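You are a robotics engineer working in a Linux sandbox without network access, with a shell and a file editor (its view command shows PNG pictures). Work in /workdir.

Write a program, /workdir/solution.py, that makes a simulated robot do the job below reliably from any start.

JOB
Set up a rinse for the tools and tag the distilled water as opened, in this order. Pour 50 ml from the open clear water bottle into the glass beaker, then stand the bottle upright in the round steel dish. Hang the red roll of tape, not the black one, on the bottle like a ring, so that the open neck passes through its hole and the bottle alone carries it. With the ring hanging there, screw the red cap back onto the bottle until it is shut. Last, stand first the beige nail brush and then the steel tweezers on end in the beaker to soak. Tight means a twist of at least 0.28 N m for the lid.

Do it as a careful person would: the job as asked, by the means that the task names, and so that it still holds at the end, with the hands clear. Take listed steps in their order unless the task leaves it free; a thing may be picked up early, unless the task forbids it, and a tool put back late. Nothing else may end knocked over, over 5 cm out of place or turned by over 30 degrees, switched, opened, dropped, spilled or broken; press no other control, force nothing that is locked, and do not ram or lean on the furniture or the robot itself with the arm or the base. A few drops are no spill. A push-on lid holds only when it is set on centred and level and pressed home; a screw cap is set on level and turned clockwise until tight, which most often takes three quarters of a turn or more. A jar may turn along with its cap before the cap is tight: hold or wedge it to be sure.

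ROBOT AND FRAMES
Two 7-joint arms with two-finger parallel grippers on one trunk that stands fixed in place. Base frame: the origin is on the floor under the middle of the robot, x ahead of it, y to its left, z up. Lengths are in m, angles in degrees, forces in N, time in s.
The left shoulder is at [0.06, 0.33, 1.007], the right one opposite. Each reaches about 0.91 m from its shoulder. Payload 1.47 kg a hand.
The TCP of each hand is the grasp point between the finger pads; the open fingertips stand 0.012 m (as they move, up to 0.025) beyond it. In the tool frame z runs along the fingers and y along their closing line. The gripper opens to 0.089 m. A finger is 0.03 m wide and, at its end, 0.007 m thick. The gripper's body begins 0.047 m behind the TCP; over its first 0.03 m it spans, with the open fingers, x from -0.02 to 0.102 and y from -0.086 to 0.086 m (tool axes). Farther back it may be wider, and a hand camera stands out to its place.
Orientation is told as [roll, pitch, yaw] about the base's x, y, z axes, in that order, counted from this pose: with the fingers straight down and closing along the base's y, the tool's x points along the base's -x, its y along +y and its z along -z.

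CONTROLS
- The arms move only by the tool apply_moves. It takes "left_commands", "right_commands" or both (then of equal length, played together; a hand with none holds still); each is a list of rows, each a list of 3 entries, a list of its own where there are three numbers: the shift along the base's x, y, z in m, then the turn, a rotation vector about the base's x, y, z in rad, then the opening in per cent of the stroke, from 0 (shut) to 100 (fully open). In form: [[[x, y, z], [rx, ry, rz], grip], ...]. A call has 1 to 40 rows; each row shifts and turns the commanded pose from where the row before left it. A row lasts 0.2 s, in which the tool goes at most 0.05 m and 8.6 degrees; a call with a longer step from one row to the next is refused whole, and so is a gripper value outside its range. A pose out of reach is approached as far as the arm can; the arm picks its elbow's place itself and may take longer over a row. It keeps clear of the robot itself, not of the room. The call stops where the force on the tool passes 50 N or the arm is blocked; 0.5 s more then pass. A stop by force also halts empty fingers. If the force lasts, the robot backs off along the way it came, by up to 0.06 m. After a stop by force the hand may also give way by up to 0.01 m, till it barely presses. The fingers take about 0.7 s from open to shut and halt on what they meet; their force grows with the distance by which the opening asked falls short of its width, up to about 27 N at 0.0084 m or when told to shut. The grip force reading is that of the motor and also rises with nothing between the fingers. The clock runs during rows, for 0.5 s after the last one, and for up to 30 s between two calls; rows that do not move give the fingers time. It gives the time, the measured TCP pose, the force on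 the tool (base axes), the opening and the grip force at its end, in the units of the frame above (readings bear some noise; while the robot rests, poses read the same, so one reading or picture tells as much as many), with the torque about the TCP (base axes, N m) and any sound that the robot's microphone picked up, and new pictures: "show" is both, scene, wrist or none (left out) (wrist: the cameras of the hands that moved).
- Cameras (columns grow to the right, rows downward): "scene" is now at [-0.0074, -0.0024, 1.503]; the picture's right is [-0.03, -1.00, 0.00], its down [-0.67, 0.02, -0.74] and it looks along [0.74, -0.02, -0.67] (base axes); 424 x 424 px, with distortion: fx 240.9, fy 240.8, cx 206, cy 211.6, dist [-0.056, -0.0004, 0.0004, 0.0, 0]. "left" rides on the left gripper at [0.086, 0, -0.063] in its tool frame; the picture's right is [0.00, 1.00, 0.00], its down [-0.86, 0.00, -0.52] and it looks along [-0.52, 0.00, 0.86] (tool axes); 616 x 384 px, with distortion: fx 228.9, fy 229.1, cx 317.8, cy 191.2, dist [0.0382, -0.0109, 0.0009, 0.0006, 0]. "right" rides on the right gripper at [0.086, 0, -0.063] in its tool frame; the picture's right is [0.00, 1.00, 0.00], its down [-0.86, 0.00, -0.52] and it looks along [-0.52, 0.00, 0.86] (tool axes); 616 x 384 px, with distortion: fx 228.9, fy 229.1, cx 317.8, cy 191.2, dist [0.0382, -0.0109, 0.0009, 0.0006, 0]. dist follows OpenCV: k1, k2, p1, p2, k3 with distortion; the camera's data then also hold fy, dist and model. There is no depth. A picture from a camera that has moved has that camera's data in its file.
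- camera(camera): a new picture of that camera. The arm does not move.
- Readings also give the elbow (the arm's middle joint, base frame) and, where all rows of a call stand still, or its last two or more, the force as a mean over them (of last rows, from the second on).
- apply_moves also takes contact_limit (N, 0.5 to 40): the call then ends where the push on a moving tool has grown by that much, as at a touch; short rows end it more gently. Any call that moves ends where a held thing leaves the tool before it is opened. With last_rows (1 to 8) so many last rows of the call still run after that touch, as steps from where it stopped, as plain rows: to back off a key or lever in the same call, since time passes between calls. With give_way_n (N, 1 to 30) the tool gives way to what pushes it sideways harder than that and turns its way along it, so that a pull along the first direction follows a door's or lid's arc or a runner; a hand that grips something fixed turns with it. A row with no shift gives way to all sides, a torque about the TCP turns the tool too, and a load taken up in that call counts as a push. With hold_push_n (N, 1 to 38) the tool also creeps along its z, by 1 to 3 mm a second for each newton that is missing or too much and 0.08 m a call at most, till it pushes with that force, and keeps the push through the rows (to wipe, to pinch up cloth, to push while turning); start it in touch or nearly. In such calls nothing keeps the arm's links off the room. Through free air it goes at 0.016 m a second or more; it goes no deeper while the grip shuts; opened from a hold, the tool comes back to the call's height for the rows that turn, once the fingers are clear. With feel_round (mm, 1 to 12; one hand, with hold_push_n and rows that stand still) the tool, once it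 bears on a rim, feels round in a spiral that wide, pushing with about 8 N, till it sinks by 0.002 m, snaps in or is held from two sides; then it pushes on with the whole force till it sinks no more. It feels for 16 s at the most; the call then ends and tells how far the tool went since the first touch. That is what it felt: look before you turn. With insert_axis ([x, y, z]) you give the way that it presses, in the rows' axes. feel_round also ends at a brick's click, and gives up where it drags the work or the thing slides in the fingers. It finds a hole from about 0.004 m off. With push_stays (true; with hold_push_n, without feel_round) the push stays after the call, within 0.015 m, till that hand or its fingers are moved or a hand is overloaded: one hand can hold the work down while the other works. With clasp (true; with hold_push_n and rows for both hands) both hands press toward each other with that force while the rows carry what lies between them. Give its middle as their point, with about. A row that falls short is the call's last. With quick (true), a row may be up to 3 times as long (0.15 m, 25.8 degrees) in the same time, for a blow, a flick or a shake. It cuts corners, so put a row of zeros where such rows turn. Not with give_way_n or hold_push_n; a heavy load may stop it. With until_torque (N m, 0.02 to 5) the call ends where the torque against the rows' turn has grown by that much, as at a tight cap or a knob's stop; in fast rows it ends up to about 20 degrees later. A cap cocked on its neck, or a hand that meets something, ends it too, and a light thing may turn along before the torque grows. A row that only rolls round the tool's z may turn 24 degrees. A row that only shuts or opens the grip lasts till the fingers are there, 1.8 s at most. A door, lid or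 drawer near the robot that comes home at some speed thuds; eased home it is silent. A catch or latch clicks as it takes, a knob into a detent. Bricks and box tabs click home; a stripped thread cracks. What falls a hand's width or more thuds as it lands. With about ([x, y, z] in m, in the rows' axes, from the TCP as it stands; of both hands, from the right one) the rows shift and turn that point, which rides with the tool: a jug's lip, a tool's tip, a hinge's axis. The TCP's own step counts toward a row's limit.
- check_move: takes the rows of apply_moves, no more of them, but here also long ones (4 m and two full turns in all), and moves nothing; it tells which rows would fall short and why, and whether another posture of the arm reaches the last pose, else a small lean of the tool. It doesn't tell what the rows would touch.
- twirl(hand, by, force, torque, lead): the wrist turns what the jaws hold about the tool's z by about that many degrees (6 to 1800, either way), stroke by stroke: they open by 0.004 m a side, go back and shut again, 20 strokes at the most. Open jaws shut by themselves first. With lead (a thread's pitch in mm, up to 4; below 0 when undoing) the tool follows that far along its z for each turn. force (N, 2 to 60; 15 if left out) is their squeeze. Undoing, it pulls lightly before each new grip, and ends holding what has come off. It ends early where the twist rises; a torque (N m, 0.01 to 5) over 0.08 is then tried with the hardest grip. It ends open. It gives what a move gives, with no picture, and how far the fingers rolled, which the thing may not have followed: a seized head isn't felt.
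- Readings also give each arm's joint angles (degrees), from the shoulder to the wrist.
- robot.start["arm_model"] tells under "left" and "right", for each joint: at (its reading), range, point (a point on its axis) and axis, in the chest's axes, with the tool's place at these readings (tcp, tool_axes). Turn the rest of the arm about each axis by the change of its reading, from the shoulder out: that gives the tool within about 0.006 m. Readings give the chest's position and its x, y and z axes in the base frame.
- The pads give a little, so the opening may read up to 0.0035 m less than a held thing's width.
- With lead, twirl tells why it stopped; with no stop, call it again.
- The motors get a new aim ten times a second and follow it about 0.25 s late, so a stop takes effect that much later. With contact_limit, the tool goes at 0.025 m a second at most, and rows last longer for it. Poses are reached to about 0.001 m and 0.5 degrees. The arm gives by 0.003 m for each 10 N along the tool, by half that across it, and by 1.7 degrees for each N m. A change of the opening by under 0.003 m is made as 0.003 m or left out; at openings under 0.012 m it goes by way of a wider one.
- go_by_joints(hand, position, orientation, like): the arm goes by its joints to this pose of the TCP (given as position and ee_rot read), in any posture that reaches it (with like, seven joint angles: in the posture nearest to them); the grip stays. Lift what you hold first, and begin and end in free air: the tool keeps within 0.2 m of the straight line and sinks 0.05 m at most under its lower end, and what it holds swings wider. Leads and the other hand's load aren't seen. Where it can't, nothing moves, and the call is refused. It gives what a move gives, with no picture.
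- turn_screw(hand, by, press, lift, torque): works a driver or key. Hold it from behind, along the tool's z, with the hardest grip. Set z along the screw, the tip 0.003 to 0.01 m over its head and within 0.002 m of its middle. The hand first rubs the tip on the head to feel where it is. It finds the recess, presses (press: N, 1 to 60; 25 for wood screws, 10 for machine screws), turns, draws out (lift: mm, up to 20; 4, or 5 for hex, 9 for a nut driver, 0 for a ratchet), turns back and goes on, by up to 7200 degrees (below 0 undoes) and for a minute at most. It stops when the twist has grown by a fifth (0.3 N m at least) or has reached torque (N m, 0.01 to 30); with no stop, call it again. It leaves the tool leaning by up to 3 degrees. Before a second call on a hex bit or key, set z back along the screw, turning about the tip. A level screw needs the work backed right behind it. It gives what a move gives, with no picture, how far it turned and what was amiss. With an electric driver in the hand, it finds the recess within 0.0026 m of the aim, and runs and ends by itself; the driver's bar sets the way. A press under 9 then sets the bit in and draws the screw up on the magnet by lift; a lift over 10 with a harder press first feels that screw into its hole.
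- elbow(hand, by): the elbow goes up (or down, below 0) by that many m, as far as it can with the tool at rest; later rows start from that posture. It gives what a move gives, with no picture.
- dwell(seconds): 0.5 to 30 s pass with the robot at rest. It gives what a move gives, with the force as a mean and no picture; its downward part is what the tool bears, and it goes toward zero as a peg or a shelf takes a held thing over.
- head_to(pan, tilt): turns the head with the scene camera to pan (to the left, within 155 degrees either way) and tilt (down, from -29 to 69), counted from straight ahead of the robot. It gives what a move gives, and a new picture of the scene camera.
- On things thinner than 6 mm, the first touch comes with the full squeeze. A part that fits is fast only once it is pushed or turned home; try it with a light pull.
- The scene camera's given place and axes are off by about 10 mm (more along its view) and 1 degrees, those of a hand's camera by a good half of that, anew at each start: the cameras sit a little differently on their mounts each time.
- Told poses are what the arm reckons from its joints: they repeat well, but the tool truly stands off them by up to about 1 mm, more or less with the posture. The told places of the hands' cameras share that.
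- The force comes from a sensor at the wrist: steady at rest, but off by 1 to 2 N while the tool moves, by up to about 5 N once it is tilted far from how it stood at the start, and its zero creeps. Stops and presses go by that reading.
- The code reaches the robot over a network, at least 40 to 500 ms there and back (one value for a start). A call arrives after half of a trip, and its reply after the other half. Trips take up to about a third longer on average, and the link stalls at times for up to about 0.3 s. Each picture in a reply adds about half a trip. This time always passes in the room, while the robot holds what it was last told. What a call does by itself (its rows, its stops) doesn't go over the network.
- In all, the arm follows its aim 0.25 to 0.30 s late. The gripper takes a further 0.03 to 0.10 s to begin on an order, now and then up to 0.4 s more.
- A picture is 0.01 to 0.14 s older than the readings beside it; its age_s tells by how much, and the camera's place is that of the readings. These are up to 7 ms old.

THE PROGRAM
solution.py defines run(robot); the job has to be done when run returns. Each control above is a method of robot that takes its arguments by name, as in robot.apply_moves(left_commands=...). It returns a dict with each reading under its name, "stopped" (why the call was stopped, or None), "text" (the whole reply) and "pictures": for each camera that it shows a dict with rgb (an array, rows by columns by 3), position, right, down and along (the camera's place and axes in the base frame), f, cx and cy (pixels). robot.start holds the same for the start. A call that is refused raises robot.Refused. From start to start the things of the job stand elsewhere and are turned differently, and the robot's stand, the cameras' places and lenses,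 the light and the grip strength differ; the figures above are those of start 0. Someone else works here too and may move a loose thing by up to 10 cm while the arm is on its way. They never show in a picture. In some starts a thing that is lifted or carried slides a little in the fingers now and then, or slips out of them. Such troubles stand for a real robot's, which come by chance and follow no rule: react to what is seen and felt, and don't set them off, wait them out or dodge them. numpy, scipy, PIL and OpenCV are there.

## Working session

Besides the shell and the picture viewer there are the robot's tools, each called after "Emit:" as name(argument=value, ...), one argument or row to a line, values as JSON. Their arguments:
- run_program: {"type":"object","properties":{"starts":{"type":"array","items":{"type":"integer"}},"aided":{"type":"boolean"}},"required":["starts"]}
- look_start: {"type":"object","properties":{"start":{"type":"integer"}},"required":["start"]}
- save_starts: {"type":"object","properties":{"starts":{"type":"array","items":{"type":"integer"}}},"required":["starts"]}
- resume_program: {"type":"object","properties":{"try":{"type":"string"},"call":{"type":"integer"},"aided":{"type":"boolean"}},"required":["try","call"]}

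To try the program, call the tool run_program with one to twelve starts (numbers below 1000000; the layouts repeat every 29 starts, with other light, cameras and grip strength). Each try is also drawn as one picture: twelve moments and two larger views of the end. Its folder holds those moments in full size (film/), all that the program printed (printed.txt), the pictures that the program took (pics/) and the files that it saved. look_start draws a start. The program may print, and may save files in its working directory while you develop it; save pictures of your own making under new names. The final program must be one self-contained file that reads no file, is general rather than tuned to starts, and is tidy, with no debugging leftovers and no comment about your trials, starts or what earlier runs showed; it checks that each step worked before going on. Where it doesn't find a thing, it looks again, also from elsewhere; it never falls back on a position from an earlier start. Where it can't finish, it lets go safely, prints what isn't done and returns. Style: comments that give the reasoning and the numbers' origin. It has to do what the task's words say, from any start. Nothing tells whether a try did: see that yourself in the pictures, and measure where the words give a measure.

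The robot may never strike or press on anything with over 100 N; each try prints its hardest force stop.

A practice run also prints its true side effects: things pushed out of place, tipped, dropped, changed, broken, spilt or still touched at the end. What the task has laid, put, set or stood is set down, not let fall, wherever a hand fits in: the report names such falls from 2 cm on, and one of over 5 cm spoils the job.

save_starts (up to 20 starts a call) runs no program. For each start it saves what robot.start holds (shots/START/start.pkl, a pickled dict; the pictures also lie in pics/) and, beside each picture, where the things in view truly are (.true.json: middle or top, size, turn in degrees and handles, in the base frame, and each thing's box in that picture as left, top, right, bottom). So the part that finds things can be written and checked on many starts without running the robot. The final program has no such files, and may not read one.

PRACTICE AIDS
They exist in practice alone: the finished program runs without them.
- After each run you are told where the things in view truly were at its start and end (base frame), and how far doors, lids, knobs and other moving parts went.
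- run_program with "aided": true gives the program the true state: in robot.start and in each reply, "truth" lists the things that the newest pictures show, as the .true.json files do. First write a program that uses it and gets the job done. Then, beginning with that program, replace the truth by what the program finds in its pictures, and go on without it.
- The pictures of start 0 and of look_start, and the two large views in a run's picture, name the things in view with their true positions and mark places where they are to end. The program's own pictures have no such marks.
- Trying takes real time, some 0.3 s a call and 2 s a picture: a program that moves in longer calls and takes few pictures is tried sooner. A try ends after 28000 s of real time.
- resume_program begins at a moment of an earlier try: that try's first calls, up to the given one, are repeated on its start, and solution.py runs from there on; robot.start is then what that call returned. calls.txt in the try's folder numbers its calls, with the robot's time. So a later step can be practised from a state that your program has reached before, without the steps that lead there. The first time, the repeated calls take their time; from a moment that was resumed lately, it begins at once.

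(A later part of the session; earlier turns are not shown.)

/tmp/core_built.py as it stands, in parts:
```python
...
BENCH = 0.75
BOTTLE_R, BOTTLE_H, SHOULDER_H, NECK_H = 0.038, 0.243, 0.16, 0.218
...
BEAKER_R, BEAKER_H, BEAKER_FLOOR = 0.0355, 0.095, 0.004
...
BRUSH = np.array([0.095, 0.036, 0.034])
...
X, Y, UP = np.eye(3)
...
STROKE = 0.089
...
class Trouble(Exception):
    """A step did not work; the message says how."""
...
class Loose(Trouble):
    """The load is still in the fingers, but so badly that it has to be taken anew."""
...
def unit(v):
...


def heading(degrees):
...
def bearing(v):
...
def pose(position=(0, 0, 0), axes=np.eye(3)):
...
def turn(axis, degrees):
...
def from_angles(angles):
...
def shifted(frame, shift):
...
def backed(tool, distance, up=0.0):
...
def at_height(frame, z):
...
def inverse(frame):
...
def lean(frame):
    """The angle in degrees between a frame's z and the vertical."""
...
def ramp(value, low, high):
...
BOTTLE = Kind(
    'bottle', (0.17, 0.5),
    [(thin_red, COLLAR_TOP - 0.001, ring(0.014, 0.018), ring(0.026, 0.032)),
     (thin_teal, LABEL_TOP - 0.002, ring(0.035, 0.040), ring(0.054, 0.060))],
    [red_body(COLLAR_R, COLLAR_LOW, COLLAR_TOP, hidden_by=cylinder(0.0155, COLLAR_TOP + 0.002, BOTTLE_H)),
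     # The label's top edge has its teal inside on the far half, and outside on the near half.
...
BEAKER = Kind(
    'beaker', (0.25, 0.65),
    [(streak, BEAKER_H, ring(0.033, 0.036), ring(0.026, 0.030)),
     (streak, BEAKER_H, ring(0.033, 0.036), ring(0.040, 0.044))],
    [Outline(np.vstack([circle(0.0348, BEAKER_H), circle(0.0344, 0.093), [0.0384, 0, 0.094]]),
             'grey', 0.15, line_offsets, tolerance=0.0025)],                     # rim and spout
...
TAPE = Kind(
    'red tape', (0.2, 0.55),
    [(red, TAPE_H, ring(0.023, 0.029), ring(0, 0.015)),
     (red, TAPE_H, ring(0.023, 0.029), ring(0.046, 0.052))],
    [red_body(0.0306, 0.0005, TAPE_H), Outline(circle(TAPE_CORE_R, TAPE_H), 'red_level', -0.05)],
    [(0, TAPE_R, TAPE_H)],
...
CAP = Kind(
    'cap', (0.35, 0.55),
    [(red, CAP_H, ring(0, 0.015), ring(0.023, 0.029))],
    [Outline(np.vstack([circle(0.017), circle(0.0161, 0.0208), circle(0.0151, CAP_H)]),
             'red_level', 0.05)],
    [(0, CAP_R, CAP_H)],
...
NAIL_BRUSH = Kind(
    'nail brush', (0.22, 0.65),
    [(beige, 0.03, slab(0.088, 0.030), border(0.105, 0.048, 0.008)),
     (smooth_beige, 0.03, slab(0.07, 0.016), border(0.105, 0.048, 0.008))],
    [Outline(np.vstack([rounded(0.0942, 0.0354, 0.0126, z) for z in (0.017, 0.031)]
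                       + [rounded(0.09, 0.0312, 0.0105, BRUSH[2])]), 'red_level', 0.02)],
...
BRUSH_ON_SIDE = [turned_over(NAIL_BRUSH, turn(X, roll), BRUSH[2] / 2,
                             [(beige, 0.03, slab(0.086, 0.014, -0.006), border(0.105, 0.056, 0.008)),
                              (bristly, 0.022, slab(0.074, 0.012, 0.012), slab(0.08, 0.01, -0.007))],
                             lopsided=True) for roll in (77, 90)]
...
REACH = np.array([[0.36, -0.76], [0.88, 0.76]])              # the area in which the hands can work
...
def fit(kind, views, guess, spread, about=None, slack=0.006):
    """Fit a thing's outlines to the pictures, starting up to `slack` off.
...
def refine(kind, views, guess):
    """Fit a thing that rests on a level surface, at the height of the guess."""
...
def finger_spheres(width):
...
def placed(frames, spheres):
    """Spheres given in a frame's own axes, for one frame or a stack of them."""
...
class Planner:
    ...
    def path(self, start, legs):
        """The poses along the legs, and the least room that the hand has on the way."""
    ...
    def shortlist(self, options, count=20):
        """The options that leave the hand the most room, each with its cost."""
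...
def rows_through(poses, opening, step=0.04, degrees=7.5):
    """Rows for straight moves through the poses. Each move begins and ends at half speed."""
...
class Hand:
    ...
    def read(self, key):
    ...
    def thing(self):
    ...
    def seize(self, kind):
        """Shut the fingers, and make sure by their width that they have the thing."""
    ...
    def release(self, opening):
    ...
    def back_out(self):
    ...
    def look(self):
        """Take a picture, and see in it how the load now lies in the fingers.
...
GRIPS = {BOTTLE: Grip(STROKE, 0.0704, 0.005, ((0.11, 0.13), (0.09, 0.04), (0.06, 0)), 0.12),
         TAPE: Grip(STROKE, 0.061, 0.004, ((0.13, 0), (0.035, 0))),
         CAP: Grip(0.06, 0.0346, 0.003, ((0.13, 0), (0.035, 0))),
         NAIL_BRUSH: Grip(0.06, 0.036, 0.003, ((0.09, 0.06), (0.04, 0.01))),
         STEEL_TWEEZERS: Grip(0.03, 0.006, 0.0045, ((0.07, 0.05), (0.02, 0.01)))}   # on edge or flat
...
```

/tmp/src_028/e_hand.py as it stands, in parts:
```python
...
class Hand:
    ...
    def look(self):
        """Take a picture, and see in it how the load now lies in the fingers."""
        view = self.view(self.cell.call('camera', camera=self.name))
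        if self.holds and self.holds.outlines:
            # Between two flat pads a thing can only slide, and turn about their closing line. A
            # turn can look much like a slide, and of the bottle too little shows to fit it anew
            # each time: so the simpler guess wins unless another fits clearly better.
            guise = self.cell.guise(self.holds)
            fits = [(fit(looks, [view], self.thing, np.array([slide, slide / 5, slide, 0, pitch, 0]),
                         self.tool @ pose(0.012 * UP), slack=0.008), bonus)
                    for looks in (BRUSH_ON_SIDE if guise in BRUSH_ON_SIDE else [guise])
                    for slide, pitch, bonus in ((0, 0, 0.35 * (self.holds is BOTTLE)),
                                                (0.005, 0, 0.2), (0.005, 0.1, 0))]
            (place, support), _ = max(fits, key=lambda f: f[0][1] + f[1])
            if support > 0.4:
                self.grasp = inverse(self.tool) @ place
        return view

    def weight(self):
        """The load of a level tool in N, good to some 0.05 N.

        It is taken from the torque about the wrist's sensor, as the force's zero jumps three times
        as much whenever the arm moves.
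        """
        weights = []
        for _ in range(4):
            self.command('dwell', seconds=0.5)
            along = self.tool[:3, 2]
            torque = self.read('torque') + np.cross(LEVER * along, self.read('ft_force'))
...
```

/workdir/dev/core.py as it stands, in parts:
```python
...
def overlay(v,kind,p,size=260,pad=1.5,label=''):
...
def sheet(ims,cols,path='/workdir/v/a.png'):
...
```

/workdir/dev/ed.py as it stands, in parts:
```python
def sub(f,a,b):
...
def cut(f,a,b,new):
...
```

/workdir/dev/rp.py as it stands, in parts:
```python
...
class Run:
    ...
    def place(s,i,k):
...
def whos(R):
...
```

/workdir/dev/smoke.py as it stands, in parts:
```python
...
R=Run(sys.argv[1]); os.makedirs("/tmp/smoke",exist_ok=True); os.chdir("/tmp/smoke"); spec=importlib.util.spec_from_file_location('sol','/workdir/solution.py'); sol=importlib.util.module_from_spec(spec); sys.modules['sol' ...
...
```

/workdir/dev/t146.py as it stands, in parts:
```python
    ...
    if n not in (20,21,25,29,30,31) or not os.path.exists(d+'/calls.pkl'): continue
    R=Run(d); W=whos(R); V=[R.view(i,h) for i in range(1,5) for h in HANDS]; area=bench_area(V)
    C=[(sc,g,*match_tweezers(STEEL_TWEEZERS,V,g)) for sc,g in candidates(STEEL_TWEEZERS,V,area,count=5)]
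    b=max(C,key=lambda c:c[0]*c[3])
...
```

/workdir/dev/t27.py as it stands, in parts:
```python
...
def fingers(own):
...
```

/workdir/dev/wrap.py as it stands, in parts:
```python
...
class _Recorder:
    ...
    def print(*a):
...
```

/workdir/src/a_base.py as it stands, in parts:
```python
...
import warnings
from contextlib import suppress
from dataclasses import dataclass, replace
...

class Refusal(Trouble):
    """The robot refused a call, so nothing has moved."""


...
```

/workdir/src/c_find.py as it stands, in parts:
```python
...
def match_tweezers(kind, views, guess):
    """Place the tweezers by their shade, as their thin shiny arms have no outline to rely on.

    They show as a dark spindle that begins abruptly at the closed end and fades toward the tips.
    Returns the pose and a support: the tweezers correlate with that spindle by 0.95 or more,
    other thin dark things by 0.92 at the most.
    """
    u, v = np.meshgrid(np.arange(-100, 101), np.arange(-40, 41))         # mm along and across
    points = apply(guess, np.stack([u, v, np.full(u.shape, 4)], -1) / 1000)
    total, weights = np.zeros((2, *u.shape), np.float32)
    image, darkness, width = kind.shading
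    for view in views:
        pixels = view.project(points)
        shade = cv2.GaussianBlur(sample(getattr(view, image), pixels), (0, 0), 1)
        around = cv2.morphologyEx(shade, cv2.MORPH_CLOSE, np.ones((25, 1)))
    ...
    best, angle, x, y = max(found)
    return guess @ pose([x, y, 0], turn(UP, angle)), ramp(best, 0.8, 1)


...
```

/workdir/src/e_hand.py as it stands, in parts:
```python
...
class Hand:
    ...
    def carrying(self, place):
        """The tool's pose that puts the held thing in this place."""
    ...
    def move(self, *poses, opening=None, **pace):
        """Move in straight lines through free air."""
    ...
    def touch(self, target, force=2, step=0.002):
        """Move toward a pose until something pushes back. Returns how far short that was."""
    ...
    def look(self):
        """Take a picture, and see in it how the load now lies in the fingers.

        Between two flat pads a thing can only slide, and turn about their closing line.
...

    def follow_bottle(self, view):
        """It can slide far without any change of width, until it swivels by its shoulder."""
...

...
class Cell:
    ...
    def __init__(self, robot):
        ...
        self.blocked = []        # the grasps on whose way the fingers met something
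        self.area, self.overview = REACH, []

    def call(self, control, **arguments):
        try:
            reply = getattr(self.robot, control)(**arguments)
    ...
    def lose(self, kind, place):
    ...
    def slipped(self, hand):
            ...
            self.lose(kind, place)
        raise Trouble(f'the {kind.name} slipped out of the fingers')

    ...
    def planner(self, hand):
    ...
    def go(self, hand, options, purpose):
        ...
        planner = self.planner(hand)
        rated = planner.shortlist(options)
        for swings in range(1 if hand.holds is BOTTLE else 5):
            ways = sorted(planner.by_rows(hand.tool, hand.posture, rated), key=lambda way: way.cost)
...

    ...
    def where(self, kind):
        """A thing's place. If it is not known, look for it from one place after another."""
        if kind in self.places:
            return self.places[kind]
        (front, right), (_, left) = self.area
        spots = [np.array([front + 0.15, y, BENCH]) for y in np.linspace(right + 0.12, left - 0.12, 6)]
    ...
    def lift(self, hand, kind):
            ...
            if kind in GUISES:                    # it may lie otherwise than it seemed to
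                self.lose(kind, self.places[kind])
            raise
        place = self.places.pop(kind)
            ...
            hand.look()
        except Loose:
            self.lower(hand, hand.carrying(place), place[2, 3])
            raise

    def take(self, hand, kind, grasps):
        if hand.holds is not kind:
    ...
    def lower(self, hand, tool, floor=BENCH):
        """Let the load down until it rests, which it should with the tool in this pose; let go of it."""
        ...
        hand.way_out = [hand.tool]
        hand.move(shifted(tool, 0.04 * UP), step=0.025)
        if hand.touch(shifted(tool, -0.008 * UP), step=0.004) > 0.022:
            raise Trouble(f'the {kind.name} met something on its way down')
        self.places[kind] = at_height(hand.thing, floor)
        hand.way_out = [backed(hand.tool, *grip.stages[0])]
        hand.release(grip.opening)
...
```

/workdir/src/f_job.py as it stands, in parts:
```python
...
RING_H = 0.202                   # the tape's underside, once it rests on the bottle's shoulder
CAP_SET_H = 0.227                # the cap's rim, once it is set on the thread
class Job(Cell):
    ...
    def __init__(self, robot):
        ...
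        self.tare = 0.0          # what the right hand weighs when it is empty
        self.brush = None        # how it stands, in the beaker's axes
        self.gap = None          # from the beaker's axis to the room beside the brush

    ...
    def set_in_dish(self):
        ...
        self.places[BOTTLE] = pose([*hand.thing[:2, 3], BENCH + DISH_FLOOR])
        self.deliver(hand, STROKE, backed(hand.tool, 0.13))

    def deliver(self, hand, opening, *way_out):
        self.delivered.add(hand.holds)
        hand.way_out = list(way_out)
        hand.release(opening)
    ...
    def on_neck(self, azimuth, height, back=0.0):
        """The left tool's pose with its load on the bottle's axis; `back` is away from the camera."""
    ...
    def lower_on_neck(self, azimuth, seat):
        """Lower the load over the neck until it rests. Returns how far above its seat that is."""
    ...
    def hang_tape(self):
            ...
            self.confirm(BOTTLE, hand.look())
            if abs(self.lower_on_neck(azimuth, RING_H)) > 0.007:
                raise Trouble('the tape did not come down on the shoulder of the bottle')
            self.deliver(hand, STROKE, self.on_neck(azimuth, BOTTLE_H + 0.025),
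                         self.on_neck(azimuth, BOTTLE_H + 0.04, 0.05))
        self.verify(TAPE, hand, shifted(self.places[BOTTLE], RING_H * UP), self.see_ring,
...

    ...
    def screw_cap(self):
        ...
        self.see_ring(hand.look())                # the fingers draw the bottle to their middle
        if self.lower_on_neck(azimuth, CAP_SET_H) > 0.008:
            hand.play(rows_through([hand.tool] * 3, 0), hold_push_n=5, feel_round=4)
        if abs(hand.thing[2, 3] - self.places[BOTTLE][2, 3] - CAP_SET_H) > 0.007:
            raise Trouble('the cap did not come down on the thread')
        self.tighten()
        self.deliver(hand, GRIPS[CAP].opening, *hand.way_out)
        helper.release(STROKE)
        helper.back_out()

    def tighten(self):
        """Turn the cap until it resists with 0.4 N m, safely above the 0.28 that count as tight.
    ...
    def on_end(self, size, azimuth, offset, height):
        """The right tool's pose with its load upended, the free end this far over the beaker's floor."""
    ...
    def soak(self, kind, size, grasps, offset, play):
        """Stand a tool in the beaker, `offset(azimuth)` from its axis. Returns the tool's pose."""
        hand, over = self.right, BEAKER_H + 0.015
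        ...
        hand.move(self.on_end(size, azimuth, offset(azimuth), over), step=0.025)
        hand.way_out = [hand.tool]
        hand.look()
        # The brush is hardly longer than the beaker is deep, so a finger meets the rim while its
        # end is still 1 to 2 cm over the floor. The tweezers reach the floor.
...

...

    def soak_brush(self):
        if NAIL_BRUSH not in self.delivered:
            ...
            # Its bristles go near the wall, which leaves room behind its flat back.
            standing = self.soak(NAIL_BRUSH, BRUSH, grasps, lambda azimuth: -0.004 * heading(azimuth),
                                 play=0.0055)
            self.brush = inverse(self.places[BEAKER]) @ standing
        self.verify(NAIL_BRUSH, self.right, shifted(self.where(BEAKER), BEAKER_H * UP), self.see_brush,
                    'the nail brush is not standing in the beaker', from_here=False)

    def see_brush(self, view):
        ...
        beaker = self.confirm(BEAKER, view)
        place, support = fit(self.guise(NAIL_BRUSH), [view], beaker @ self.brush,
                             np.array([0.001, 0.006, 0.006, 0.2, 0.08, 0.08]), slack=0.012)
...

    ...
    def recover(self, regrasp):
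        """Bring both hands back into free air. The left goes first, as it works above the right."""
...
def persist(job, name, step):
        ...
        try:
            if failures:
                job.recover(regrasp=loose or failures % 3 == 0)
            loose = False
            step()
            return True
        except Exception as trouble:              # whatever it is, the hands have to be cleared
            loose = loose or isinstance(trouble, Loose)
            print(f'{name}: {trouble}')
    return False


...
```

```bash
cd /workdir/dev; cat ed.py; grep -n "class Option" -B2 -A8 ../src/d_arm.py; cat > e60.py <<'E'
from ed import *
sub('a_base','''class Refusal(Trouble):''','''class Slipped(Trouble):
    """The load has left the fingers."""


class Refusal(Trouble):''')
sub('c_find','''    Returns the pose and a support: the tweezers correlate with that spindle by 0.95 or more,
    other thin dark things by 0.92 at the most.
''','''    Returns the pose and a support: the tweezers correlate with that spindle by 0.95 or more (0.88
    close to another thing), other thin dark things by 0.92 at the most, and bare wood by 0.55.
''')
sub('c_find','''turn(UP, angle)), ramp(best, 0.8, 1)''','''turn(UP, angle)), np.interp(best, [0.55, 0.75, 0.94, 1], [0, 0.5, 0.7, 1])''')
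cut('e_hand','''        """Take a picture, and see in it how the load now lies in the fingers.
''','''    def follow_bottle(self, view):''','''        """Take a picture, and see in it how the load now lies in the fingers."""
        view = self.view(self.cell.call('camera', camera=self.name))
        if self.holds is BOTTLE:
            self.follow_bottle(view)
        elif self.holds and self.holds.outlines:
            self.follow_outline(view)
        return view

    def follow_outline(self, view):
        """Between two flat pads a thing can only slide, and turn about their closing line.

        A turn can look much like a slide, so the slide wins unless the turn fits clearly better.
        """
        guise, before, pads = self.cell.guise(self.holds), self.thing, self.tool @ pose(0.012 * UP)
        tries = [(before, 0, 0, 0), (before, 0.005, 0, 0.2), (before, 0.005, 0.1, 0)]
        tries += [(shifted(pads, -drop * UP) @ pose(axes=turn(Y, swing)) @ inverse(pads) @ before,
                   0.005, 0.1, -abs(swing) / 200) for drop in (0.004, 0.012) for swing in range(-24, 25, 8)]
        fits = [(fit(looks, [view], guess, np.array([slide, slide / 5, slide, 0, pitch, 0]), pads, 0.008),
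                 bonus) for looks in (BRUSH_ON_SIDE if guise in BRUSH_ON_SIDE else [guise])
                for guess, slide, pitch, bonus in tries]
        (place, support), _ = max(fits, key=lambda f: f[0][1] + f[1])
        if support > 0.4:
            self.grasp = inverse(self.tool) @ place
            if lean(inverse(before) @ place) > 12:
                raise Loose(f'the {self.holds.name} has swung round in the fingers')

''')
E
PYTHONPATH=. python3 e60.py; sed -n 135,175p ../src/e_hand.py
```

```text
def sub(f,a,b):
    f='/workdir/src/'+f; s=open(f).read(); assert s.count(a)==1,(f,a,s.count(a)); open(f,'w').write(s.replace(a,b))
def cut(f,a,b,new):
    f='/workdir/src/'+f; s=open(f).read(); assert s.count(a)==1,(f,a,s.count(a)); i=s.index(a); j=s.index(b,i+1) if b else len(s); open(f,'w').write(s[:i]+new+s[j:])
121-
122-@dataclass
123:class Option:
124-    """One way of doing something: its legs, how much it is disliked, and the caller's note."""
125-    legs: list
126-    cost: float = 0.0
127-    note: object = None
128-
129-
130-@dataclass
131-class Way:
        Between two flat pads a thing can only slide, and turn about their closing line.
        """
        view = self.view(self.cell.call('camera', camera=self.name))
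        if self.holds is BOTTLE:
            self.follow_bottle(view)
        elif self.holds and self.holds.outlines:
            # A turn can look much like a slide, so the slide wins unless the turn fits clearly better.
            guise = self.cell.guise(self.holds)
            fits = [(fit(looks, [view], self.thing, np.array([slide, slide / 5, slide, 0, pitch, 0]),
                         self.tool @ pose(0.012 * UP), slack=0.008), bonus)
                    for looks in (BRUSH_ON_SIDE if guise in BRUSH_ON_SIDE else [guise])
                    for slide, pitch, bonus in ((0, 0, 0), (0.005, 0, 0.2), (0.005, 0.1, 0))]
            (place, support), _ = max(fits, key=lambda f: f[0][1] + f[1])
            if support > 0.4:
                self.grasp = inverse(self.tool) @ place
        return view

    def follow_bottle(self, view):
        """It can slide far without any change of width, until it swivels by its shoulder."""
        place = follow_collar(view, self.thing)
        if lean(place) < 20:                      # when it is tilted, the water hides the label's edge
            place = follow_label(view, place)
        axis, foot = (inverse(self.tool) @ place)[:3, 2:].T * [1, 0, 1]  # the pads keep it in their plane
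        self.grasp = pose(foot, axes_from(axis, UP))
        if inverse(self.grasp)[2, 3] > SHOULDER_H - 0.005:
            raise Loose('the bottle has slid down in the fingers')

    def weight(self):
        """The load of a level tool in N, good to some 0.05 N.

        It is taken from the torque about the wrist's sensor, as the force's zero jumps three times
        as much whenever the arm moves.
        """
        weights = []
        for _ in range(4):
            self.command('dwell', seconds=0.5)
            along = self.tool[:3, 2]
            torque = self.read('torque') + np.cross(LEVER * along, self.read('ft_force'))
            weights.append(torque @ np.cross(UP, along) / LEVER)
        return np.mean(weights)
Traceback (most recent call last):
  File "/workdir/dev/e60.py", line 2, in <module>
    sub('a_base','''class Refusal(Trouble):''','''class Slipped(Trouble):
    ~~~^^^^^^^^^^^^^^^^^^^^^^^^^^^^^^^^^^^^^^^^^^^^^^^^^^^^^^^^^^^^^^^^^^
  File "/workdir/dev/ed.py", line 2, in sub
    f='/workdir/src/'+f; s=open(f).read(); assert s.count(a)==1,(f,a,s.count(a)); open(f,'w').write(s.replace(a,b))
                           ~~~~^^^
FileNotFoundError: [Errno 2] No such file or directory: '/workdir/src/a_base'
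```

```bash
cd /workdir/dev; sed -i "s|f='/workdir/src/'+f;|f='/workdir/src/'+f+'.py'*(not f.endswith('.py'));|" ed.py; PYTHONPATH=. python3 e60.py; cat > e61.py <<'E'
from ed import *
sub('a_base','from contextlib import suppress','from contextlib import suppress')
sub('e_hand',"raise Trouble(f'the {kind.name} slipped out of the fingers')","raise Slipped(f'the {kind.name} slipped out of the fingers')")
sub('e_hand','''        self.area, self.overview = REACH, []
''','''        self.area, self.overview = REACH, []
        self.whim = 0.0          # a random cost of up to this much keeps a new try from repeating the last
        self.chance = np.random.default_rng(0)
''')
sub('e_hand','''        rated = planner.shortlist(options)
''','''        rated = planner.shortlist([replace(option, cost=option.cost + self.chance.uniform(0, self.whim))
                                   for option in options])
''')
sub('e_hand','''        except Loose:
            self.lower(hand, hand.carrying(place), place[2, 3])
            raise
''','''        except Loose:
            if kind is BOTTLE:                    # it must not be carried any farther
                self.lower(hand, hand.carrying(place), place[2, 3])
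            raise
''')
sub('e_hand','''        hand.move(shifted(tool, 0.04 * UP), step=0.025)
        if hand.touch(shifted(tool, -0.008 * UP), step=0.004) > 0.022:
            raise Trouble(f'the {kind.name} met something on its way down')
        self.places[kind] = at_height(hand.thing, floor)
''','''        hand.move(shifted(tool, 0.055 * UP), step=0.025)
        early = hand.touch(shifted(tool, -0.008 * UP), step=0.004) > 0.022
        if early and kind is BOTTLE:
            raise Trouble('the bottle met something on its way down')
        self.places[kind] = at_height(hand.thing, floor)
        if early:                                 # it hangs lower than it seemed to, and may topple
            self.lose(kind, self.places[kind])
''')
sub('e_hand','''        self.lose(kind, self.places[kind])
        return -hand.tool''','''        self.lose(kind, hand.tool if kind not in self.places else self.places[kind])
        return -hand.tool''')
E
PYTHONPATH=. python3 e61.py; grep -n "def tip" -A14 ../src/e_hand.py
```

```text
224:def tipping_grasps(kind, guise):
225-    """Grasps from which the hand can swing 85 degrees over a round thing, and tip it away from itself.
226-
227-    Over the bench it can lean by 57 degrees with its camera above it, and by 28 with the camera below.
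228-    The fingertips end 3 mm short of the side that is going to be down.
229-    """
230-    reach, _, top = guise.body.max(0)
231-    return [(0, pose(axes=turn(UP, yaw))
232-             @ end_grasp(kind, 0, -1, tilt, camera, reach - 0.003, max(top / 2 - 0.02, 0.003)))
233-            for yaw in range(0, 360, 180 if guise.long else 30) for tilt, camera in ((33, 1), (62, -1))]
234-
235-
236-def rough_grasps(kind, guise):
237-    """Grasps from all sides, good enough to carry a thing a short way."""
238-    if kind is BOTTLE:
--
593:    def tip(self, hand, kind, onward):
594-        """Set a thing down again on its next side, not tipping it against `onward`. Returns which way."""
595-        guise = self.guise(kind)
596-        if hand.holds is not kind:
597-            self.take(hand, kind, [(cost, grasp) for cost, grasp in tipping_grasps(kind, guise)
598-                                   if (self.places[kind] @ grasp)[:3, 2] @ onward >= 0])
599-        tipped = turn(unit(np.cross(UP, inverse(hand.grasp)[:3, 2])), 85)      # gravity does the rest
600-        body = guise.body @ tipped.T
601-        self.put_down(hand, pose([*-body[:, :2].mean(0), -body[:, 2].min()], tipped))
602-        self.lose(kind, hand.tool if kind not in self.places else self.places[kind])
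603-        return -hand.tool[:3, 2] * [1, 1, 0]
604-
605-    def free_spots(self, hand):
606-        """The best places for a hand's load: bare wood, away from the other things, and near."""
607-        wood = cv2.blur(bench_map(self.overview, bare, BENCH, self.area)[0], (5, 5)) > 0.5
```

```bash
cd /workdir/dev; cat > e62.py <<'E'
from ed import *
sub('e_hand','''        self.lose(kind, hand.tool if kind not in self.places else self.places[kind])
''','''        if kind in self.places:
            self.lose(kind, self.places[kind])
''')
sub('f_job','''        self.deliver(hand, STROKE, backed(hand.tool, 0.13))

    def deliver(self, hand, opening, *way_out):
        self.delivered.add(hand.holds)
''','''        self.deliver(hand, BOTTLE, STROKE, backed(hand.tool, 0.13))

    def deliver(self, hand, kind, opening, *way_out):
        self.delivered.add(kind)
''')
sub('f_job','''            if abs(self.lower_on_neck(azimuth, RING_H)) > 0.007:
                raise Trouble('the tape did not come down on the shoulder of the bottle')
            self.deliver(hand, STROKE, self.on_neck(azimuth, BOTTLE_H + 0.025),
''','''            with suppress(Slipped):               # it may well drop over the neck; a look will tell
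                if abs(self.lower_on_neck(azimuth, RING_H)) > 0.007:
                    raise Trouble('the tape did not come down on the shoulder of the bottle')
            self.deliver(hand, TAPE, STROKE, self.on_neck(azimuth, BOTTLE_H + 0.025),
''')
sub('f_job','''        if self.lower_on_neck(azimuth, CAP_SET_H) > 0.008:
            hand.play(rows_through([hand.tool] * 3, 0), hold_push_n=5, feel_round=4)
        if abs(hand.thing[2, 3] - self.places[BOTTLE][2, 3] - CAP_SET_H) > 0.007:
            raise Trouble('the cap did not come down on the thread')
        self.tighten()
        self.deliver(hand, GRIPS[CAP].opening, *hand.way_out)
        helper.release(STROKE)
        helper.back_out()
''','''        self.set_cap(azimuth)
        self.tighten()
        self.deliver(hand, CAP, GRIPS[CAP].opening, *hand.way_out)
        helper.release(STROKE)
        helper.back_out()

    def set_cap(self, azimuth):
        hand = self.left
        seated = self.on_neck(azimuth, CAP_SET_H)
        try:
            if self.lower_on_neck(azimuth, CAP_SET_H) > 0.008:
                hand.play(rows_through([hand.tool] * 3, 0), hold_push_n=5, feel_round=4)
        except Slipped:                           # it may well drop on the neck; the fingers' width tells
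            hand.move(opening=GRIPS[CAP].opening)
            hand.way_out = [shifted(seated, 0.05 * UP)]
            hand.touch(seated)
            hand.seize(CAP)
            hand.holds, hand.grasp = CAP, inverse(seated) @ self.places[BOTTLE] @ pose(CAP_SET_H * UP)
        if abs(hand.thing[2, 3] - self.places[BOTTLE][2, 3] - CAP_SET_H) > 0.007:
            raise Trouble('the cap did not come down on the thread')
''')
cut('f_job','''        hand.way_out = [hand.tool]
        hand.look()
        # The brush is hardly''','''    def soak_brush(self):''','''        hand.way_out, opening = [hand.tool], hand.width + play
        with suppress(Slipped):                   # it may well drop into the beaker; a look will tell
            hand.look()
            # The brush is hardly longer than the beaker is deep, so a finger meets the rim while its
            # end is still 1 to 2 cm over the floor. The tweezers reach the floor.
            height = hand.touch(self.on_end(size, azimuth, offset(azimuth), -0.008), step=0.004) - 0.008
            if not -0.007 < height < 0.024:
                raise Loose(f'the {kind.name} did not come down to the floor of the beaker')
            self.open_in_beaker(opening)
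        self.standing = (inverse(self.places[BEAKER]) @ self.on_end(size, azimuth, offset(azimuth), 0)
                         @ hand.grasp)
        self.deliver(hand, kind, opening, backed(hand.tool, 0.04, 0.01), backed(hand.tool, 0.06, 0.06))

    def open_in_beaker(self, opening):
        """Where the fingers reach into the beaker, they first rise to have room to open."""
        hand = self.right
        fingers = placed(hand.tool, finger_spheres(hand.width))
        inside = BENCH + BEAKER_H - (fingers[:, 2] - fingers[:, 3]).min()
        for rise in (0.001 + 0.3 * max(inside, 0), 0.008, 0.008):
            hand.move(shifted(hand.tool, rise * UP))
            hand.move(opening=opening)
            if hand.width > opening - 0.0015:
                break
            hand.move(opening=0)                  # wedged in the rim, they would lift the beaker

''')
sub('f_job','''`offset(azimuth)` from its axis. Returns the tool's pose."""''','''`offset(azimuth)` from its axis, and open by `play`."""''')
sub('f_job','''            standing = self.soak(NAIL_BRUSH, BRUSH, grasps, lambda azimuth: -0.004 * heading(azimuth),
                                 play=0.0055)
            self.brush = inverse(self.places[BEAKER]) @ standing
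''','''            self.soak(NAIL_BRUSH, BRUSH, grasps, lambda azimuth: -0.004 * heading(azimuth), play=0.0055)
''')
sub('f_job','''beaker @ self.brush,''','''beaker @ self.standing,''')
sub('f_job','''        self.brush = None        # how it stands, in the beaker's axes
''','''        self.standing = None     # how the last tool was stood, in the beaker's axes
''')
sub('f_job','''            if failures:
                job.recover(regrasp=loose or failures % 3 == 0)
            loose = False
            step()
''','''            job.whim, regrasp, loose = 0.25 * max(failures - 1, 0), loose or failures % 3 == 0, False
            if failures:
                job.recover(regrasp)
            step()
''')
sub('f_job','''            loose = loose or isinstance(trouble, Loose)
''','''            loose = isinstance(trouble, Loose)
''')
E
PYTHONPATH=. python3 e62.py; sed -n 335,440p ../src/f_job.py
```

```text
        hand.way_out = [shifted(hand.tool, 0.03 * UP)]
        hand.look()
        hand.move(self.on_neck(azimuth, BOTTLE_H + 0.004))
        return hand.touch(self.on_neck(azimuth, seat - 0.008)) - 0.008

    def hang_tape(self):
        hand = self.left
        if TAPE not in self.delivered:
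            self.where(BOTTLE)
            self.set_upright(hand, TAPE)
            self.take(hand, TAPE, top_grasps(TAPE, 0.005))
            azimuth = self.bring_to_neck(RING_H)
            self.confirm(BOTTLE, hand.look())
            with suppress(Slipped):               # it may well drop over the neck; a look will tell
                if abs(self.lower_on_neck(azimuth, RING_H)) > 0.007:
                    raise Trouble('the tape did not come down on the shoulder of the bottle')
            self.deliver(hand, TAPE, STROKE, self.on_neck(azimuth, BOTTLE_H + 0.025),
                         self.on_neck(azimuth, BOTTLE_H + 0.04, 0.05))
        self.verify(TAPE, hand, shifted(self.places[BOTTLE], RING_H * UP), self.see_ring,
                    'the tape is not hanging on the bottle')

    def see_ring(self, view):
        """Whether the tape hangs on the bottle. It marks the neck too, to within its 3 mm of play."""
        before = self.places[BOTTLE]
        ring = track(TAPE, [self.clear_view(view)], shifted(before, RING_H * UP))
        if ring is not None:
            self.places[BOTTLE] = shifted(ring, -RING_H * UP)
            if apart(ring, before) > MOVED:
                raise Trouble('the bottle had been moved')
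        return ring is not None

    def screw_cap(self):
        hand, helper = self.left, self.right
        if CAP in self.delivered:
            return
        self.set_upright(hand, CAP)
        self.take(hand, CAP, top_grasps(CAP, 0.009))
        azimuth = self.bring_to_neck(CAP_SET_H, roll=60)
        if not self.see_ring(hand.look()):
            raise Trouble('the ring is no longer to be seen on the bottle')
        self.hold_bottle()
        self.see_ring(hand.look())                # the fingers draw the bottle to their middle
        self.set_cap(azimuth)
        self.tighten()
        self.deliver(hand, CAP, GRIPS[CAP].opening, *hand.way_out)
        helper.release(STROKE)
        helper.back_out()

    def set_cap(self, azimuth):
        hand = self.left
        seated = self.on_neck(azimuth, CAP_SET_H)
        try:
            if self.lower_on_neck(azimuth, CAP_SET_H) > 0.008:
                hand.play(rows_through([hand.tool] * 3, 0), hold_push_n=5, feel_round=4)
        except Slipped:                           # it may well drop on the neck; the fingers' width tells
            hand.move(opening=GRIPS[CAP].opening)
            hand.way_out = [shifted(seated, 0.05 * UP)]
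            hand.touch(seated)
            hand.seize(CAP)
            hand.holds, hand.grasp = CAP, inverse(seated) @ self.places[BOTTLE] @ pose(CAP_SET_H * UP)
        if abs(hand.thing[2, 3] - self.places[BOTTLE][2, 3] - CAP_SET_H) > 0.007:
            raise Trouble('the cap did not come down on the thread')

    def tighten(self):
        """Turn the cap until it resists with 0.4 N m, safely above the 0.28 that count as tight.

        That takes about three quarters of a turn. A cap that is cocked on its thread resists much
        sooner, and is taken off again.
        """
        hand, turned = self.left, dict(hand='left', force=25)
        reply = hand.command('twirl', by=900, torque=0.4, lead=3, **turned)
        if 'torque' not in (reply['stopped'] or '') or abs(reply['fingers rolled']) < 180:
            hand.command('twirl', by=-540, torque=0.6, lead=-3, **turned)
            raise Trouble('the cap did not screw down tight')

    def hold_bottle(self):
        hand = self.right
        options = [Option([Leg(backed(tool, 0.13, 0.03), STROKE),
                           Leg(tool, STROKE, near=(BOTTLE,))], cost, grasp)
                   for cost, grasp in side_grasps(HOLD_H, 42) for tool in [self.places[BOTTLE] @ grasp]]
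        grasp = self.go(hand, options, 'to the bottle').note
        hand.way_out = [backed(self.places[BOTTLE] @ grasp, 0.11), hand.tool]
        self.see_ring(self.left.look())
        hand.move(backed(self.places[BOTTLE] @ grasp, 0.07), step=0.03)
        if hand.touch(self.places[BOTTLE] @ grasp, force=3, step=0.005) > 0.004:
            raise Trouble('the fingers met something on their way to the bottle')
        hand.seize(BOTTLE)

    def on_end(self, size, azimuth, offset, height):
        """The right tool's pose with its load upended, the free end this far over the beaker's floor."""
        hand = self.right
        free = -np.sign(inverse(hand.grasp)[0, 3])
        axes = axes_from(heading(azimuth), -free * UP)
        end = self.places[BEAKER][:3, 3] + offset + (BEAKER_FLOOR + height) * UP
        return hand.carrying(pose(end - axes @ [free * size[0] / 2, 0, size[2] / 2], axes))

    def soak(self, kind, size, grasps, offset, play):
        """Stand a tool in the beaker, `offset(azimuth)` from its axis, and open by `play`."""
        hand, over = self.right, BEAKER_H + 0.015
        self.take(hand, kind, grasps)
        self.where(BEAKER)
        self.park(self.left)
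        options = []
        for azimuth in range(0, 360, 20):
            above, inside = (self.on_end(size, azimuth, offset(azimuth), h) for h in (over, 0.01))
            # A camera below the fingers sees all of the rim from a little way back and up; one
```

```bash
cd /workdir/dev; cat > e63.py <<'E'
from ed import *
sub('f_job','''        hand = self.left
        seated = self.on_neck(azimuth, CAP_SET_H)
        try:''','''        hand = self.left
        try:''')
sub('f_job','''            hand.way_out = [shifted(seated, 0.05 * UP)]
            hand.touch(seated)
            hand.seize(CAP)
            hand.holds, hand.grasp = CAP, inverse(seated) @ self.places[BOTTLE] @ pose(CAP_SET_H * UP)
''','''            hand.touch(self.on_neck(azimuth, CAP_SET_H))
            hand.seize(CAP)
            hand.holds = CAP
''')
E
PYTHONPATH=. python3 e63.py; cat smoke.py; cat wrap.py; cat ../build.sh
```

```text
# replays a run's replies to solution.py for as long as it asks for the same controls
from rp import *
import importlib.util,tempfile
R=Run(sys.argv[1]); os.makedirs("/tmp/smoke",exist_ok=True); os.chdir("/tmp/smoke"); spec=importlib.util.spec_from_file_location('sol','/workdir/solution.py'); sol=importlib.util.module_from_spec(spec); sys.modules['sol']=sol; spec.loader.exec_module(sol)
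class End(BaseException): pass
class Rob:
    class Refused(Exception): pass
    def __init__(s): s.i=0; s.start=s.rep(0)
    def rep(s,i):
        r=dict(R.calls[i][2])
        if r.get('pictures'): r['pictures']={h:R.pic(i,h) for h in r['pictures'] if h in HANDS}
        return r
    def __getattr__(s,n):
        def f(**a):
            s.i+=1
            if s.i>=len(R.calls) or R.calls[s.i][0]!=n: raise End(f'diverged at {s.i}/{len(R.calls)}: {n}')
            if isinstance(R.calls[s.i][2],str): raise s.Refused(R.calls[s.i][2])
            return s.rep(s.i)
        return f
try: sol.run(Rob())
except End as e: print(e)


# ---- dev wrapper (not part of the final program)
import pickle as _pickle, sys as _sys, traceback as _tb, time as _time
_core_run, _core_fit, _core_candidates, _core_print, _core_gauge, _core_let_run, _core_weighed = run, fit, candidates, print, gauge, Job.let_run, Stream.weighed
_NAMES = {'distilled water bottle': 'bottle', 'beaker': 'beaker', 'parts dish': 'dish', 'insulating tape': 'red tape', 'lid': 'cap', 'nail brush': 'nail brush', 'tweezers': 'tweezers'}
_MID = {'bottle': 0.1215, 'beaker': 0.095, 'dish': 0.02, 'red tape': 0.0095, 'cap': 0.011, 'nail brush': 0.017, 'tweezers': 0.0045}
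_LOG = None; _core_follow = Hand.follow_bottle
def _log(*a): _core_print(*a, file=_LOG, flush=True)
def _mm(v): return '(' + ','.join(f'{1000 * x:.1f}' for x in v) + ')'
def _who():
    f, names = _sys._getframe(2), []
    while f:
        n = f.f_code.co_name
        if n in ('run', '_core_run'): break
        if n not in ('call', 'command', 'play', '<listcomp>', '<genexpr>'): names.append(n)
        f = f.f_back
    return '/'.join(names[::-1])
class _Recorder:
    def __init__(s, robot):
        s.robot, s.start, s.Refused, s.n, s.calls, s.truth = robot, robot.start, robot.Refused, 0, [], {}
        s.black = None; s.keep('start', {}, robot.start)
    def keep(s, name, args, r):
        r = dict(r)
        if r.get('pictures'): r['pictures'] = {c: {k: v for k, v in p.items() if k != 'rgb'} for c, p in r['pictures'].items()}
        s.calls.append((name, args, r))
        T = r.get('truth') or []
        for t in (T['things'] if isinstance(T, dict) else T):
            n = _NAMES.get(t['name'])
            if n and r.get('pictures'):
                c = np.array(t.get('centre', t.get('top')))
                if n == 'beaker': c[2] += 0.091
                if n == 'dish': c[2] += 0.006
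                if n == 'red tape':
                    if s.black is None and t.get('yaw') == -90.0: s.black = c
                    if s.black is not None and np.linalg.norm(c - s.black) < 0.004: continue
                old = s.truth.get(n)
                if old is not None and np.linalg.norm(c - old[0]) > 0.0015 and name != 'start': _log(f'      TRUE {n} {_mm(old[0])} -> {_mm(c)} yaw {t.get("yaw")} tilt {t.get("tilt")}')
                s.truth[n] = (c, t.get('yaw'), t.get('tilt'), s.n)
    def __getattr__(s, name):
        def call(**args):
            s.n += 1
            try: r = getattr(s.robot, name)(**args)
            except s.Refused as e:
                s.calls.append((name, args, e.__class__.__name__ + str(e))); _log(s.n, _who(), name, 'REFUSED', e); raise
            h = args.get('hand') or ('left' if 'left_commands' in args else 'right'); info = ''
            if name == 'camera': info = args['camera']
            elif name == 'check_move': info = ' '.join(str(v) for k, v in r.items() if 'short' in k)[:300]
            elif name == 'dwell':
                z = from_angles(r['right_ee_rot'])[:, 2]
                info = f"{(np.array(r['right_torque']) + np.cross(LEVER * z, r['right_ft_force'])) @ np.cross(UP, z) / LEVER:.2f} {-r['right_mean force'][2]:.2f}"
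            else:
                R = from_angles(r[h + '_ee_rot'])
                info = f"{h[0]} {_mm(r[h + '_position'])} x^{np.degrees(np.arccos(np.clip(R[2, 0], -1, 1))):.1f} w{r[h + '_gripper_width'] * 1000:.1f} F{r[h + '_ft_force']} q{[round(a) for a in r[h + '_joint angles']]}".replace(', ', ',')
                if name == 'twirl': info += f" rolled {r.get('fingers rolled')} strokes {r.get('strokes')}"
            _log(s.n, f"{r.get('t', 0):.1f}", _who(), info, *(['STOP', r['stopped'][:140]] if r.get('stopped') else []), *[l for l in r.get('text', '').split('\n') if 'heard' in l])
            s.keep(name, args, r)
            return r
        return call
def run(robot):
    global _LOG, fit, candidates, print, gauge
    _LOG = open('log.txt', 'w'); rec = _Recorder(robot)
    def fit(kind, views, guess, *a, **k):
        place, support = _core_fit(kind, views, guess, *a, **k)
        mid = apply(place, _MID.get(kind.name, 0.0095) * UP); t = rec.truth.get(kind.name)
        if kind is not BEAKER or a[0][5] == 0: _log(f'      fit {kind.name} {support:.2f} at {_mm(mid)} lean {lean(place):.1f} d{_mm(place[:3, 3] - guess[:3, 3])}' + (f' err {_mm(mid - t[0])}' + '?' * (t[3] != rec.n) if t else ''))
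        return place, support
    def candidates(kind, *a, **k):
        c = _core_candidates(kind, *a, **k); _log(f'      cand {kind.name}', [round(float(s), 2) for s, _ in c]); return c
    def gauge(view, beaker):
        r = _core_gauge(view, beaker); _log('   ~~ gauge', r if r is None else round(r, 1)); return r
    def let_run(s, azimuth, rest, more):
        a = s.stream.amount; _core_let_run(s, azimuth, rest, more); _log(f'   ~~ run {a:.1f} + {more:.1f} -> {s.stream.amount:.1f} onset {s.stream.mean(s.stream.onset):.2f} err {s.stream.gauge_error}')
    def weighed(s, loss):
        a = s.amount; _core_weighed(s, loss); _log(f'   ~~ weighed {loss:.1f}: {a:.1f} -> {s.amount:.1f}')
    Job.let_run, Stream.weighed = let_run, weighed
    def print(*a):
        _core_print(*a); _log('>>>', *a); e = _sys.exc_info()[1]
        if e is not None and not isinstance(e, Trouble): _core_print('UNEXPECTED', _tb.format_exc()); _log(_tb.format_exc())
    def follow_bottle(s, view):
        try: _core_follow(s, view)
        finally: _log('      held', _mm(apply(s.grasp, GRASP_H * UP)), f'{np.degrees(np.arctan2(s.grasp[2, 2], s.grasp[0, 2])):.1f}')
    Hand.follow_bottle = follow_bottle
    try: _core_run(rec)
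    except Exception: _tb.print_exc(); _log(_tb.format_exc())
    _pickle.dump(rec.calls, open('calls.pkl', 'wb'))
#!/bin/sh
# ./build.sh dev -> with the logging wrapper; ./build.sh -> the final program
cd /workdir; cat src/*.py > solution.py
[ "$1" = dev ] && cat dev/wrap.py >> solution.py
python3 -c "import ast;ast.parse(open('/workdir/solution.py').read())"; wc -l solution.py
```

```bash
cd /workdir/dev; export OMP_NUM_THREADS=1 OPENBLAS_NUM_THREADS=1; python3 - <<'E'
s=open('smoke.py').read()
s=s.replace('''            if isinstance(R.calls[s.i][2],str)''','''            k=[k for k in a if k.endswith('_commands')]
            if k and n=='apply_moves' and k[0] in R.calls[s.i][1]:
                x,y=(np.sum([r[0]+r[1] for r in c[k[0]]],0) for c in (a,R.calls[s.i][1]))
                if np.linalg.norm((x-y)[:3])>0.0015 or np.linalg.norm((x-y)[3:])>0.02: print('  differs',s.i,W.get(s.i,'')[8:],((x-y)[:3]*1000).round(1),np.degrees((x-y)[3:]).round(1))
            if isinstance(R.calls[s.i][2],str)''').replace('class End','W=whos(R)\nclass End').replace('"/tmp/smoke"','"/tmp/smoke"+os.environ.get("N","")')
open('smoke.py','w').write(s)
E
cd ..; ./build.sh dev; cd dev; (for r in 031_start352 031_start343 031_start351 031_start345 031_start346 031_start347 031_start348; do echo == $r; N=1 python3 smoke.py $r 2>&1 | head -12; done > /tmp/s1.txt &  for r in 031_start349 031_start350 031_start353 031_start354 031_start336 ; do echo == $r; N=2 python3 smoke.py $r 2>&1 | head -12; done > /tmp/s2.txt; wait); cat /tmp/s1.txt /tmp/s2.txt
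```

```text
2544 solution.py
== 031_start352
poured 49 ml
stand the nail brush in the beaker: the nail brush has swung round in the fingers
  differs 180 soak_brush/soak/go/move [-196.1 -139.6 -103.9] [ -24.    95.6 -186.4]
stand the nail brush in the beaker: the right hand did not get there: out of reach
diverged at 181/287: check_move
== 031_start343
poured 49 ml
  differs 190 recover/back_out/move [ -9.8 -58.7 -12.3] [0.  0.  0.1]
stand the nail brush in the beaker: the right hand did not get there: out of reach
  differs 192 soak_brush/where/watch/go/move [ -4.9 -36.1 -44.9] [0. 0. 0.]
stand the nail brush in the beaker: the right hand did not get there: out of reach
diverged at 193/455: check_move
== 031_start351
poured 50 ml
hang the red tape on the bottle: the red tape had been moved
  differs 215 recover/back_out/move [  -6.    -9.  -118.4] [ 0.1 -0.1 -2.3]
stand the tweezers in the beaker: the fingers met something on their way to the tweezers
diverged at 216/290: apply_moves
== 031_start345
poured 52 ml
done
== 031_start346
poured 50 ml
done
== 031_start347
poured 52 ml
done
== 031_start348
poured 50 ml
done
== 031_start349
poured 50 ml
  differs 216 soak_tweezers/soak/take/reach_for/put_down/lower/move [ 0.  0. 15.] [0. 0. 0.]
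stand the tweezers in the beaker: the right hand did not get there: out of reach
  differs 217 soak_tweezers/soak/take/reach_for/put_down/lower/touch [ 0.2 -0.2 62.8] [-0.  -0.2  0.1]
stand the tweezers in the beaker: the right hand did not get there: stopped in row 13 (right hand): the force on the tool changed by as much as was asked; the commanded pose now lies on the row's line, as far along as the tool got
diverged at 218/244: check_move
== 031_start350
poured 49 ml
done
== 031_start353
pour 50 ml into the beaker: the bottle has slid down in the fingers
  differs 83 recover/put_down/lower/move [ 0. -0. 15.] [ 0.  0. -0.]
pour 50 ml into the beaker: the right hand did not get there: out of reach
  differs 84 recover/put_down/lower/touch [  0.2  -0.1 127.7] [-0.3  0.1 -0.1]
pour 50 ml into the beaker: the right hand did not get there: stopped in row 12 (right hand): the force on the tool changed by as much as was asked; the commanded pose now lies on the row's line, as far along as the tool got
diverged at 85/277: check_move
== 031_start354
poured 51 ml
hang the red tape on the bottle: the red tape had been moved
done
== 031_start336
poured 49 ml
done
```

```bash
cd /workdir/dev; export OMP_NUM_THREADS=1 OPENBLAS_NUM_THREADS=1; cat > t149.py <<'E'
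from rp import *
import types,re
out=[]
runs=[d for d in sorted(glob.glob('/workdir/runs/0[23]*')) if int(d.split('/')[-1][:3]) in (20,21,25,29,30,31) and os.path.exists(d+'/calls.pkl')]
for d in runs:
    R=Run(d); W=whos(R)
    try:
        s=min(i for i,w in W.items() if 'soak_brush' in w and 'seize' in w)
    except ValueError: continue
    i0=max(i for i,w in W.items() if i<s and w.endswith('/look'))
    r=R.state[s]; T=pose(r['right_position'],from_angles(r['right_ee_rot'])); v0=R.view(i0)
    P,sp=max((refine(NAIL_BRUSH,[v0],pose([*(T[:3,3]+k*0.04*unit(T[:3,0]*[1,1,0]))[:2],BENCH],turn(UP,bearing(T[:3,0])))) for k in (1,-1,.8,-.8)),key=lambda f:f[1])
    if sp<0.8: print(d[-12:],'no start',sp); continue
    G=inverse(T)@P
    class H(Hand):
        def __init__(s): s.holds=NAIL_BRUSH; s.grasp=G; s.cell=types.SimpleNamespace(guise=lambda k:k)
        tool=None
    h=H(); line=[]; flag=False
    for i in [i for i,w in W.items() if i>s and 'soak_brush' in w and w.endswith(('lift/look','soak/look'))][:3]:
        v=R.view(i); h.tool=v.tool; tag=''
        try: h.follow_outline(v)
        except Loose: tag='LOOSE'
        pads=pose(0.012*UP); D=inverse(pads)@h.grasp@inverse(G)@pads
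        a=np.degrees(np.arctan2(D[0,2],D[2,2])); line.append(f'[{D[0,3]*1000:.0f},{D[2,3]*1000:.0f} {a:.0f}° {tag}]')
        if abs(a)>3 or np.linalg.norm(D[:3,3])>0.006:
            flag=True
            if len(out)<24: out.append(overlay(v,NAIL_BRUSH,h.thing,260,1.4,f'{d[-3:]} {i} {a:.0f}'))
    if flag: print(d[-12:],'cam',(inverse(v.tool)@v.camera)[:3,3].round(3).tolist(),f'x^{np.degrees(np.arccos(T[2,0])):.0f}',*line)
sheet(out,6)
E
time python3 t149.py
```

```text
020_start250 cam [0.095, -0.009, -0.072] x^88 [-8,8 0° ] [-7,11 0° ] [-8,11 0° ]
029_start323 cam [0.087, 0.001, -0.054] x^88 [6,-6 -0° ] [3,1 -0° ] [3,1 -0° ]
029_start324 cam [0.081, -0.004, -0.069] x^88 [2,-2 -0° ] [2,1 -0° ] [6,-4 5° ]
029_start333 no start 0.68
030_start337 cam [0.088, 0.001, -0.058] x^108 [3,-3 0° ] [5,-3 0° ] [5,-3 0° ]
031_start352 cam [0.082, -0.001, -0.061] x^88 [2,17 17° LOOSE] [5,16 21° ] [5,16 21° ]
real	0m30.112s
user	0m30.185s
sys	0m0.449s
```

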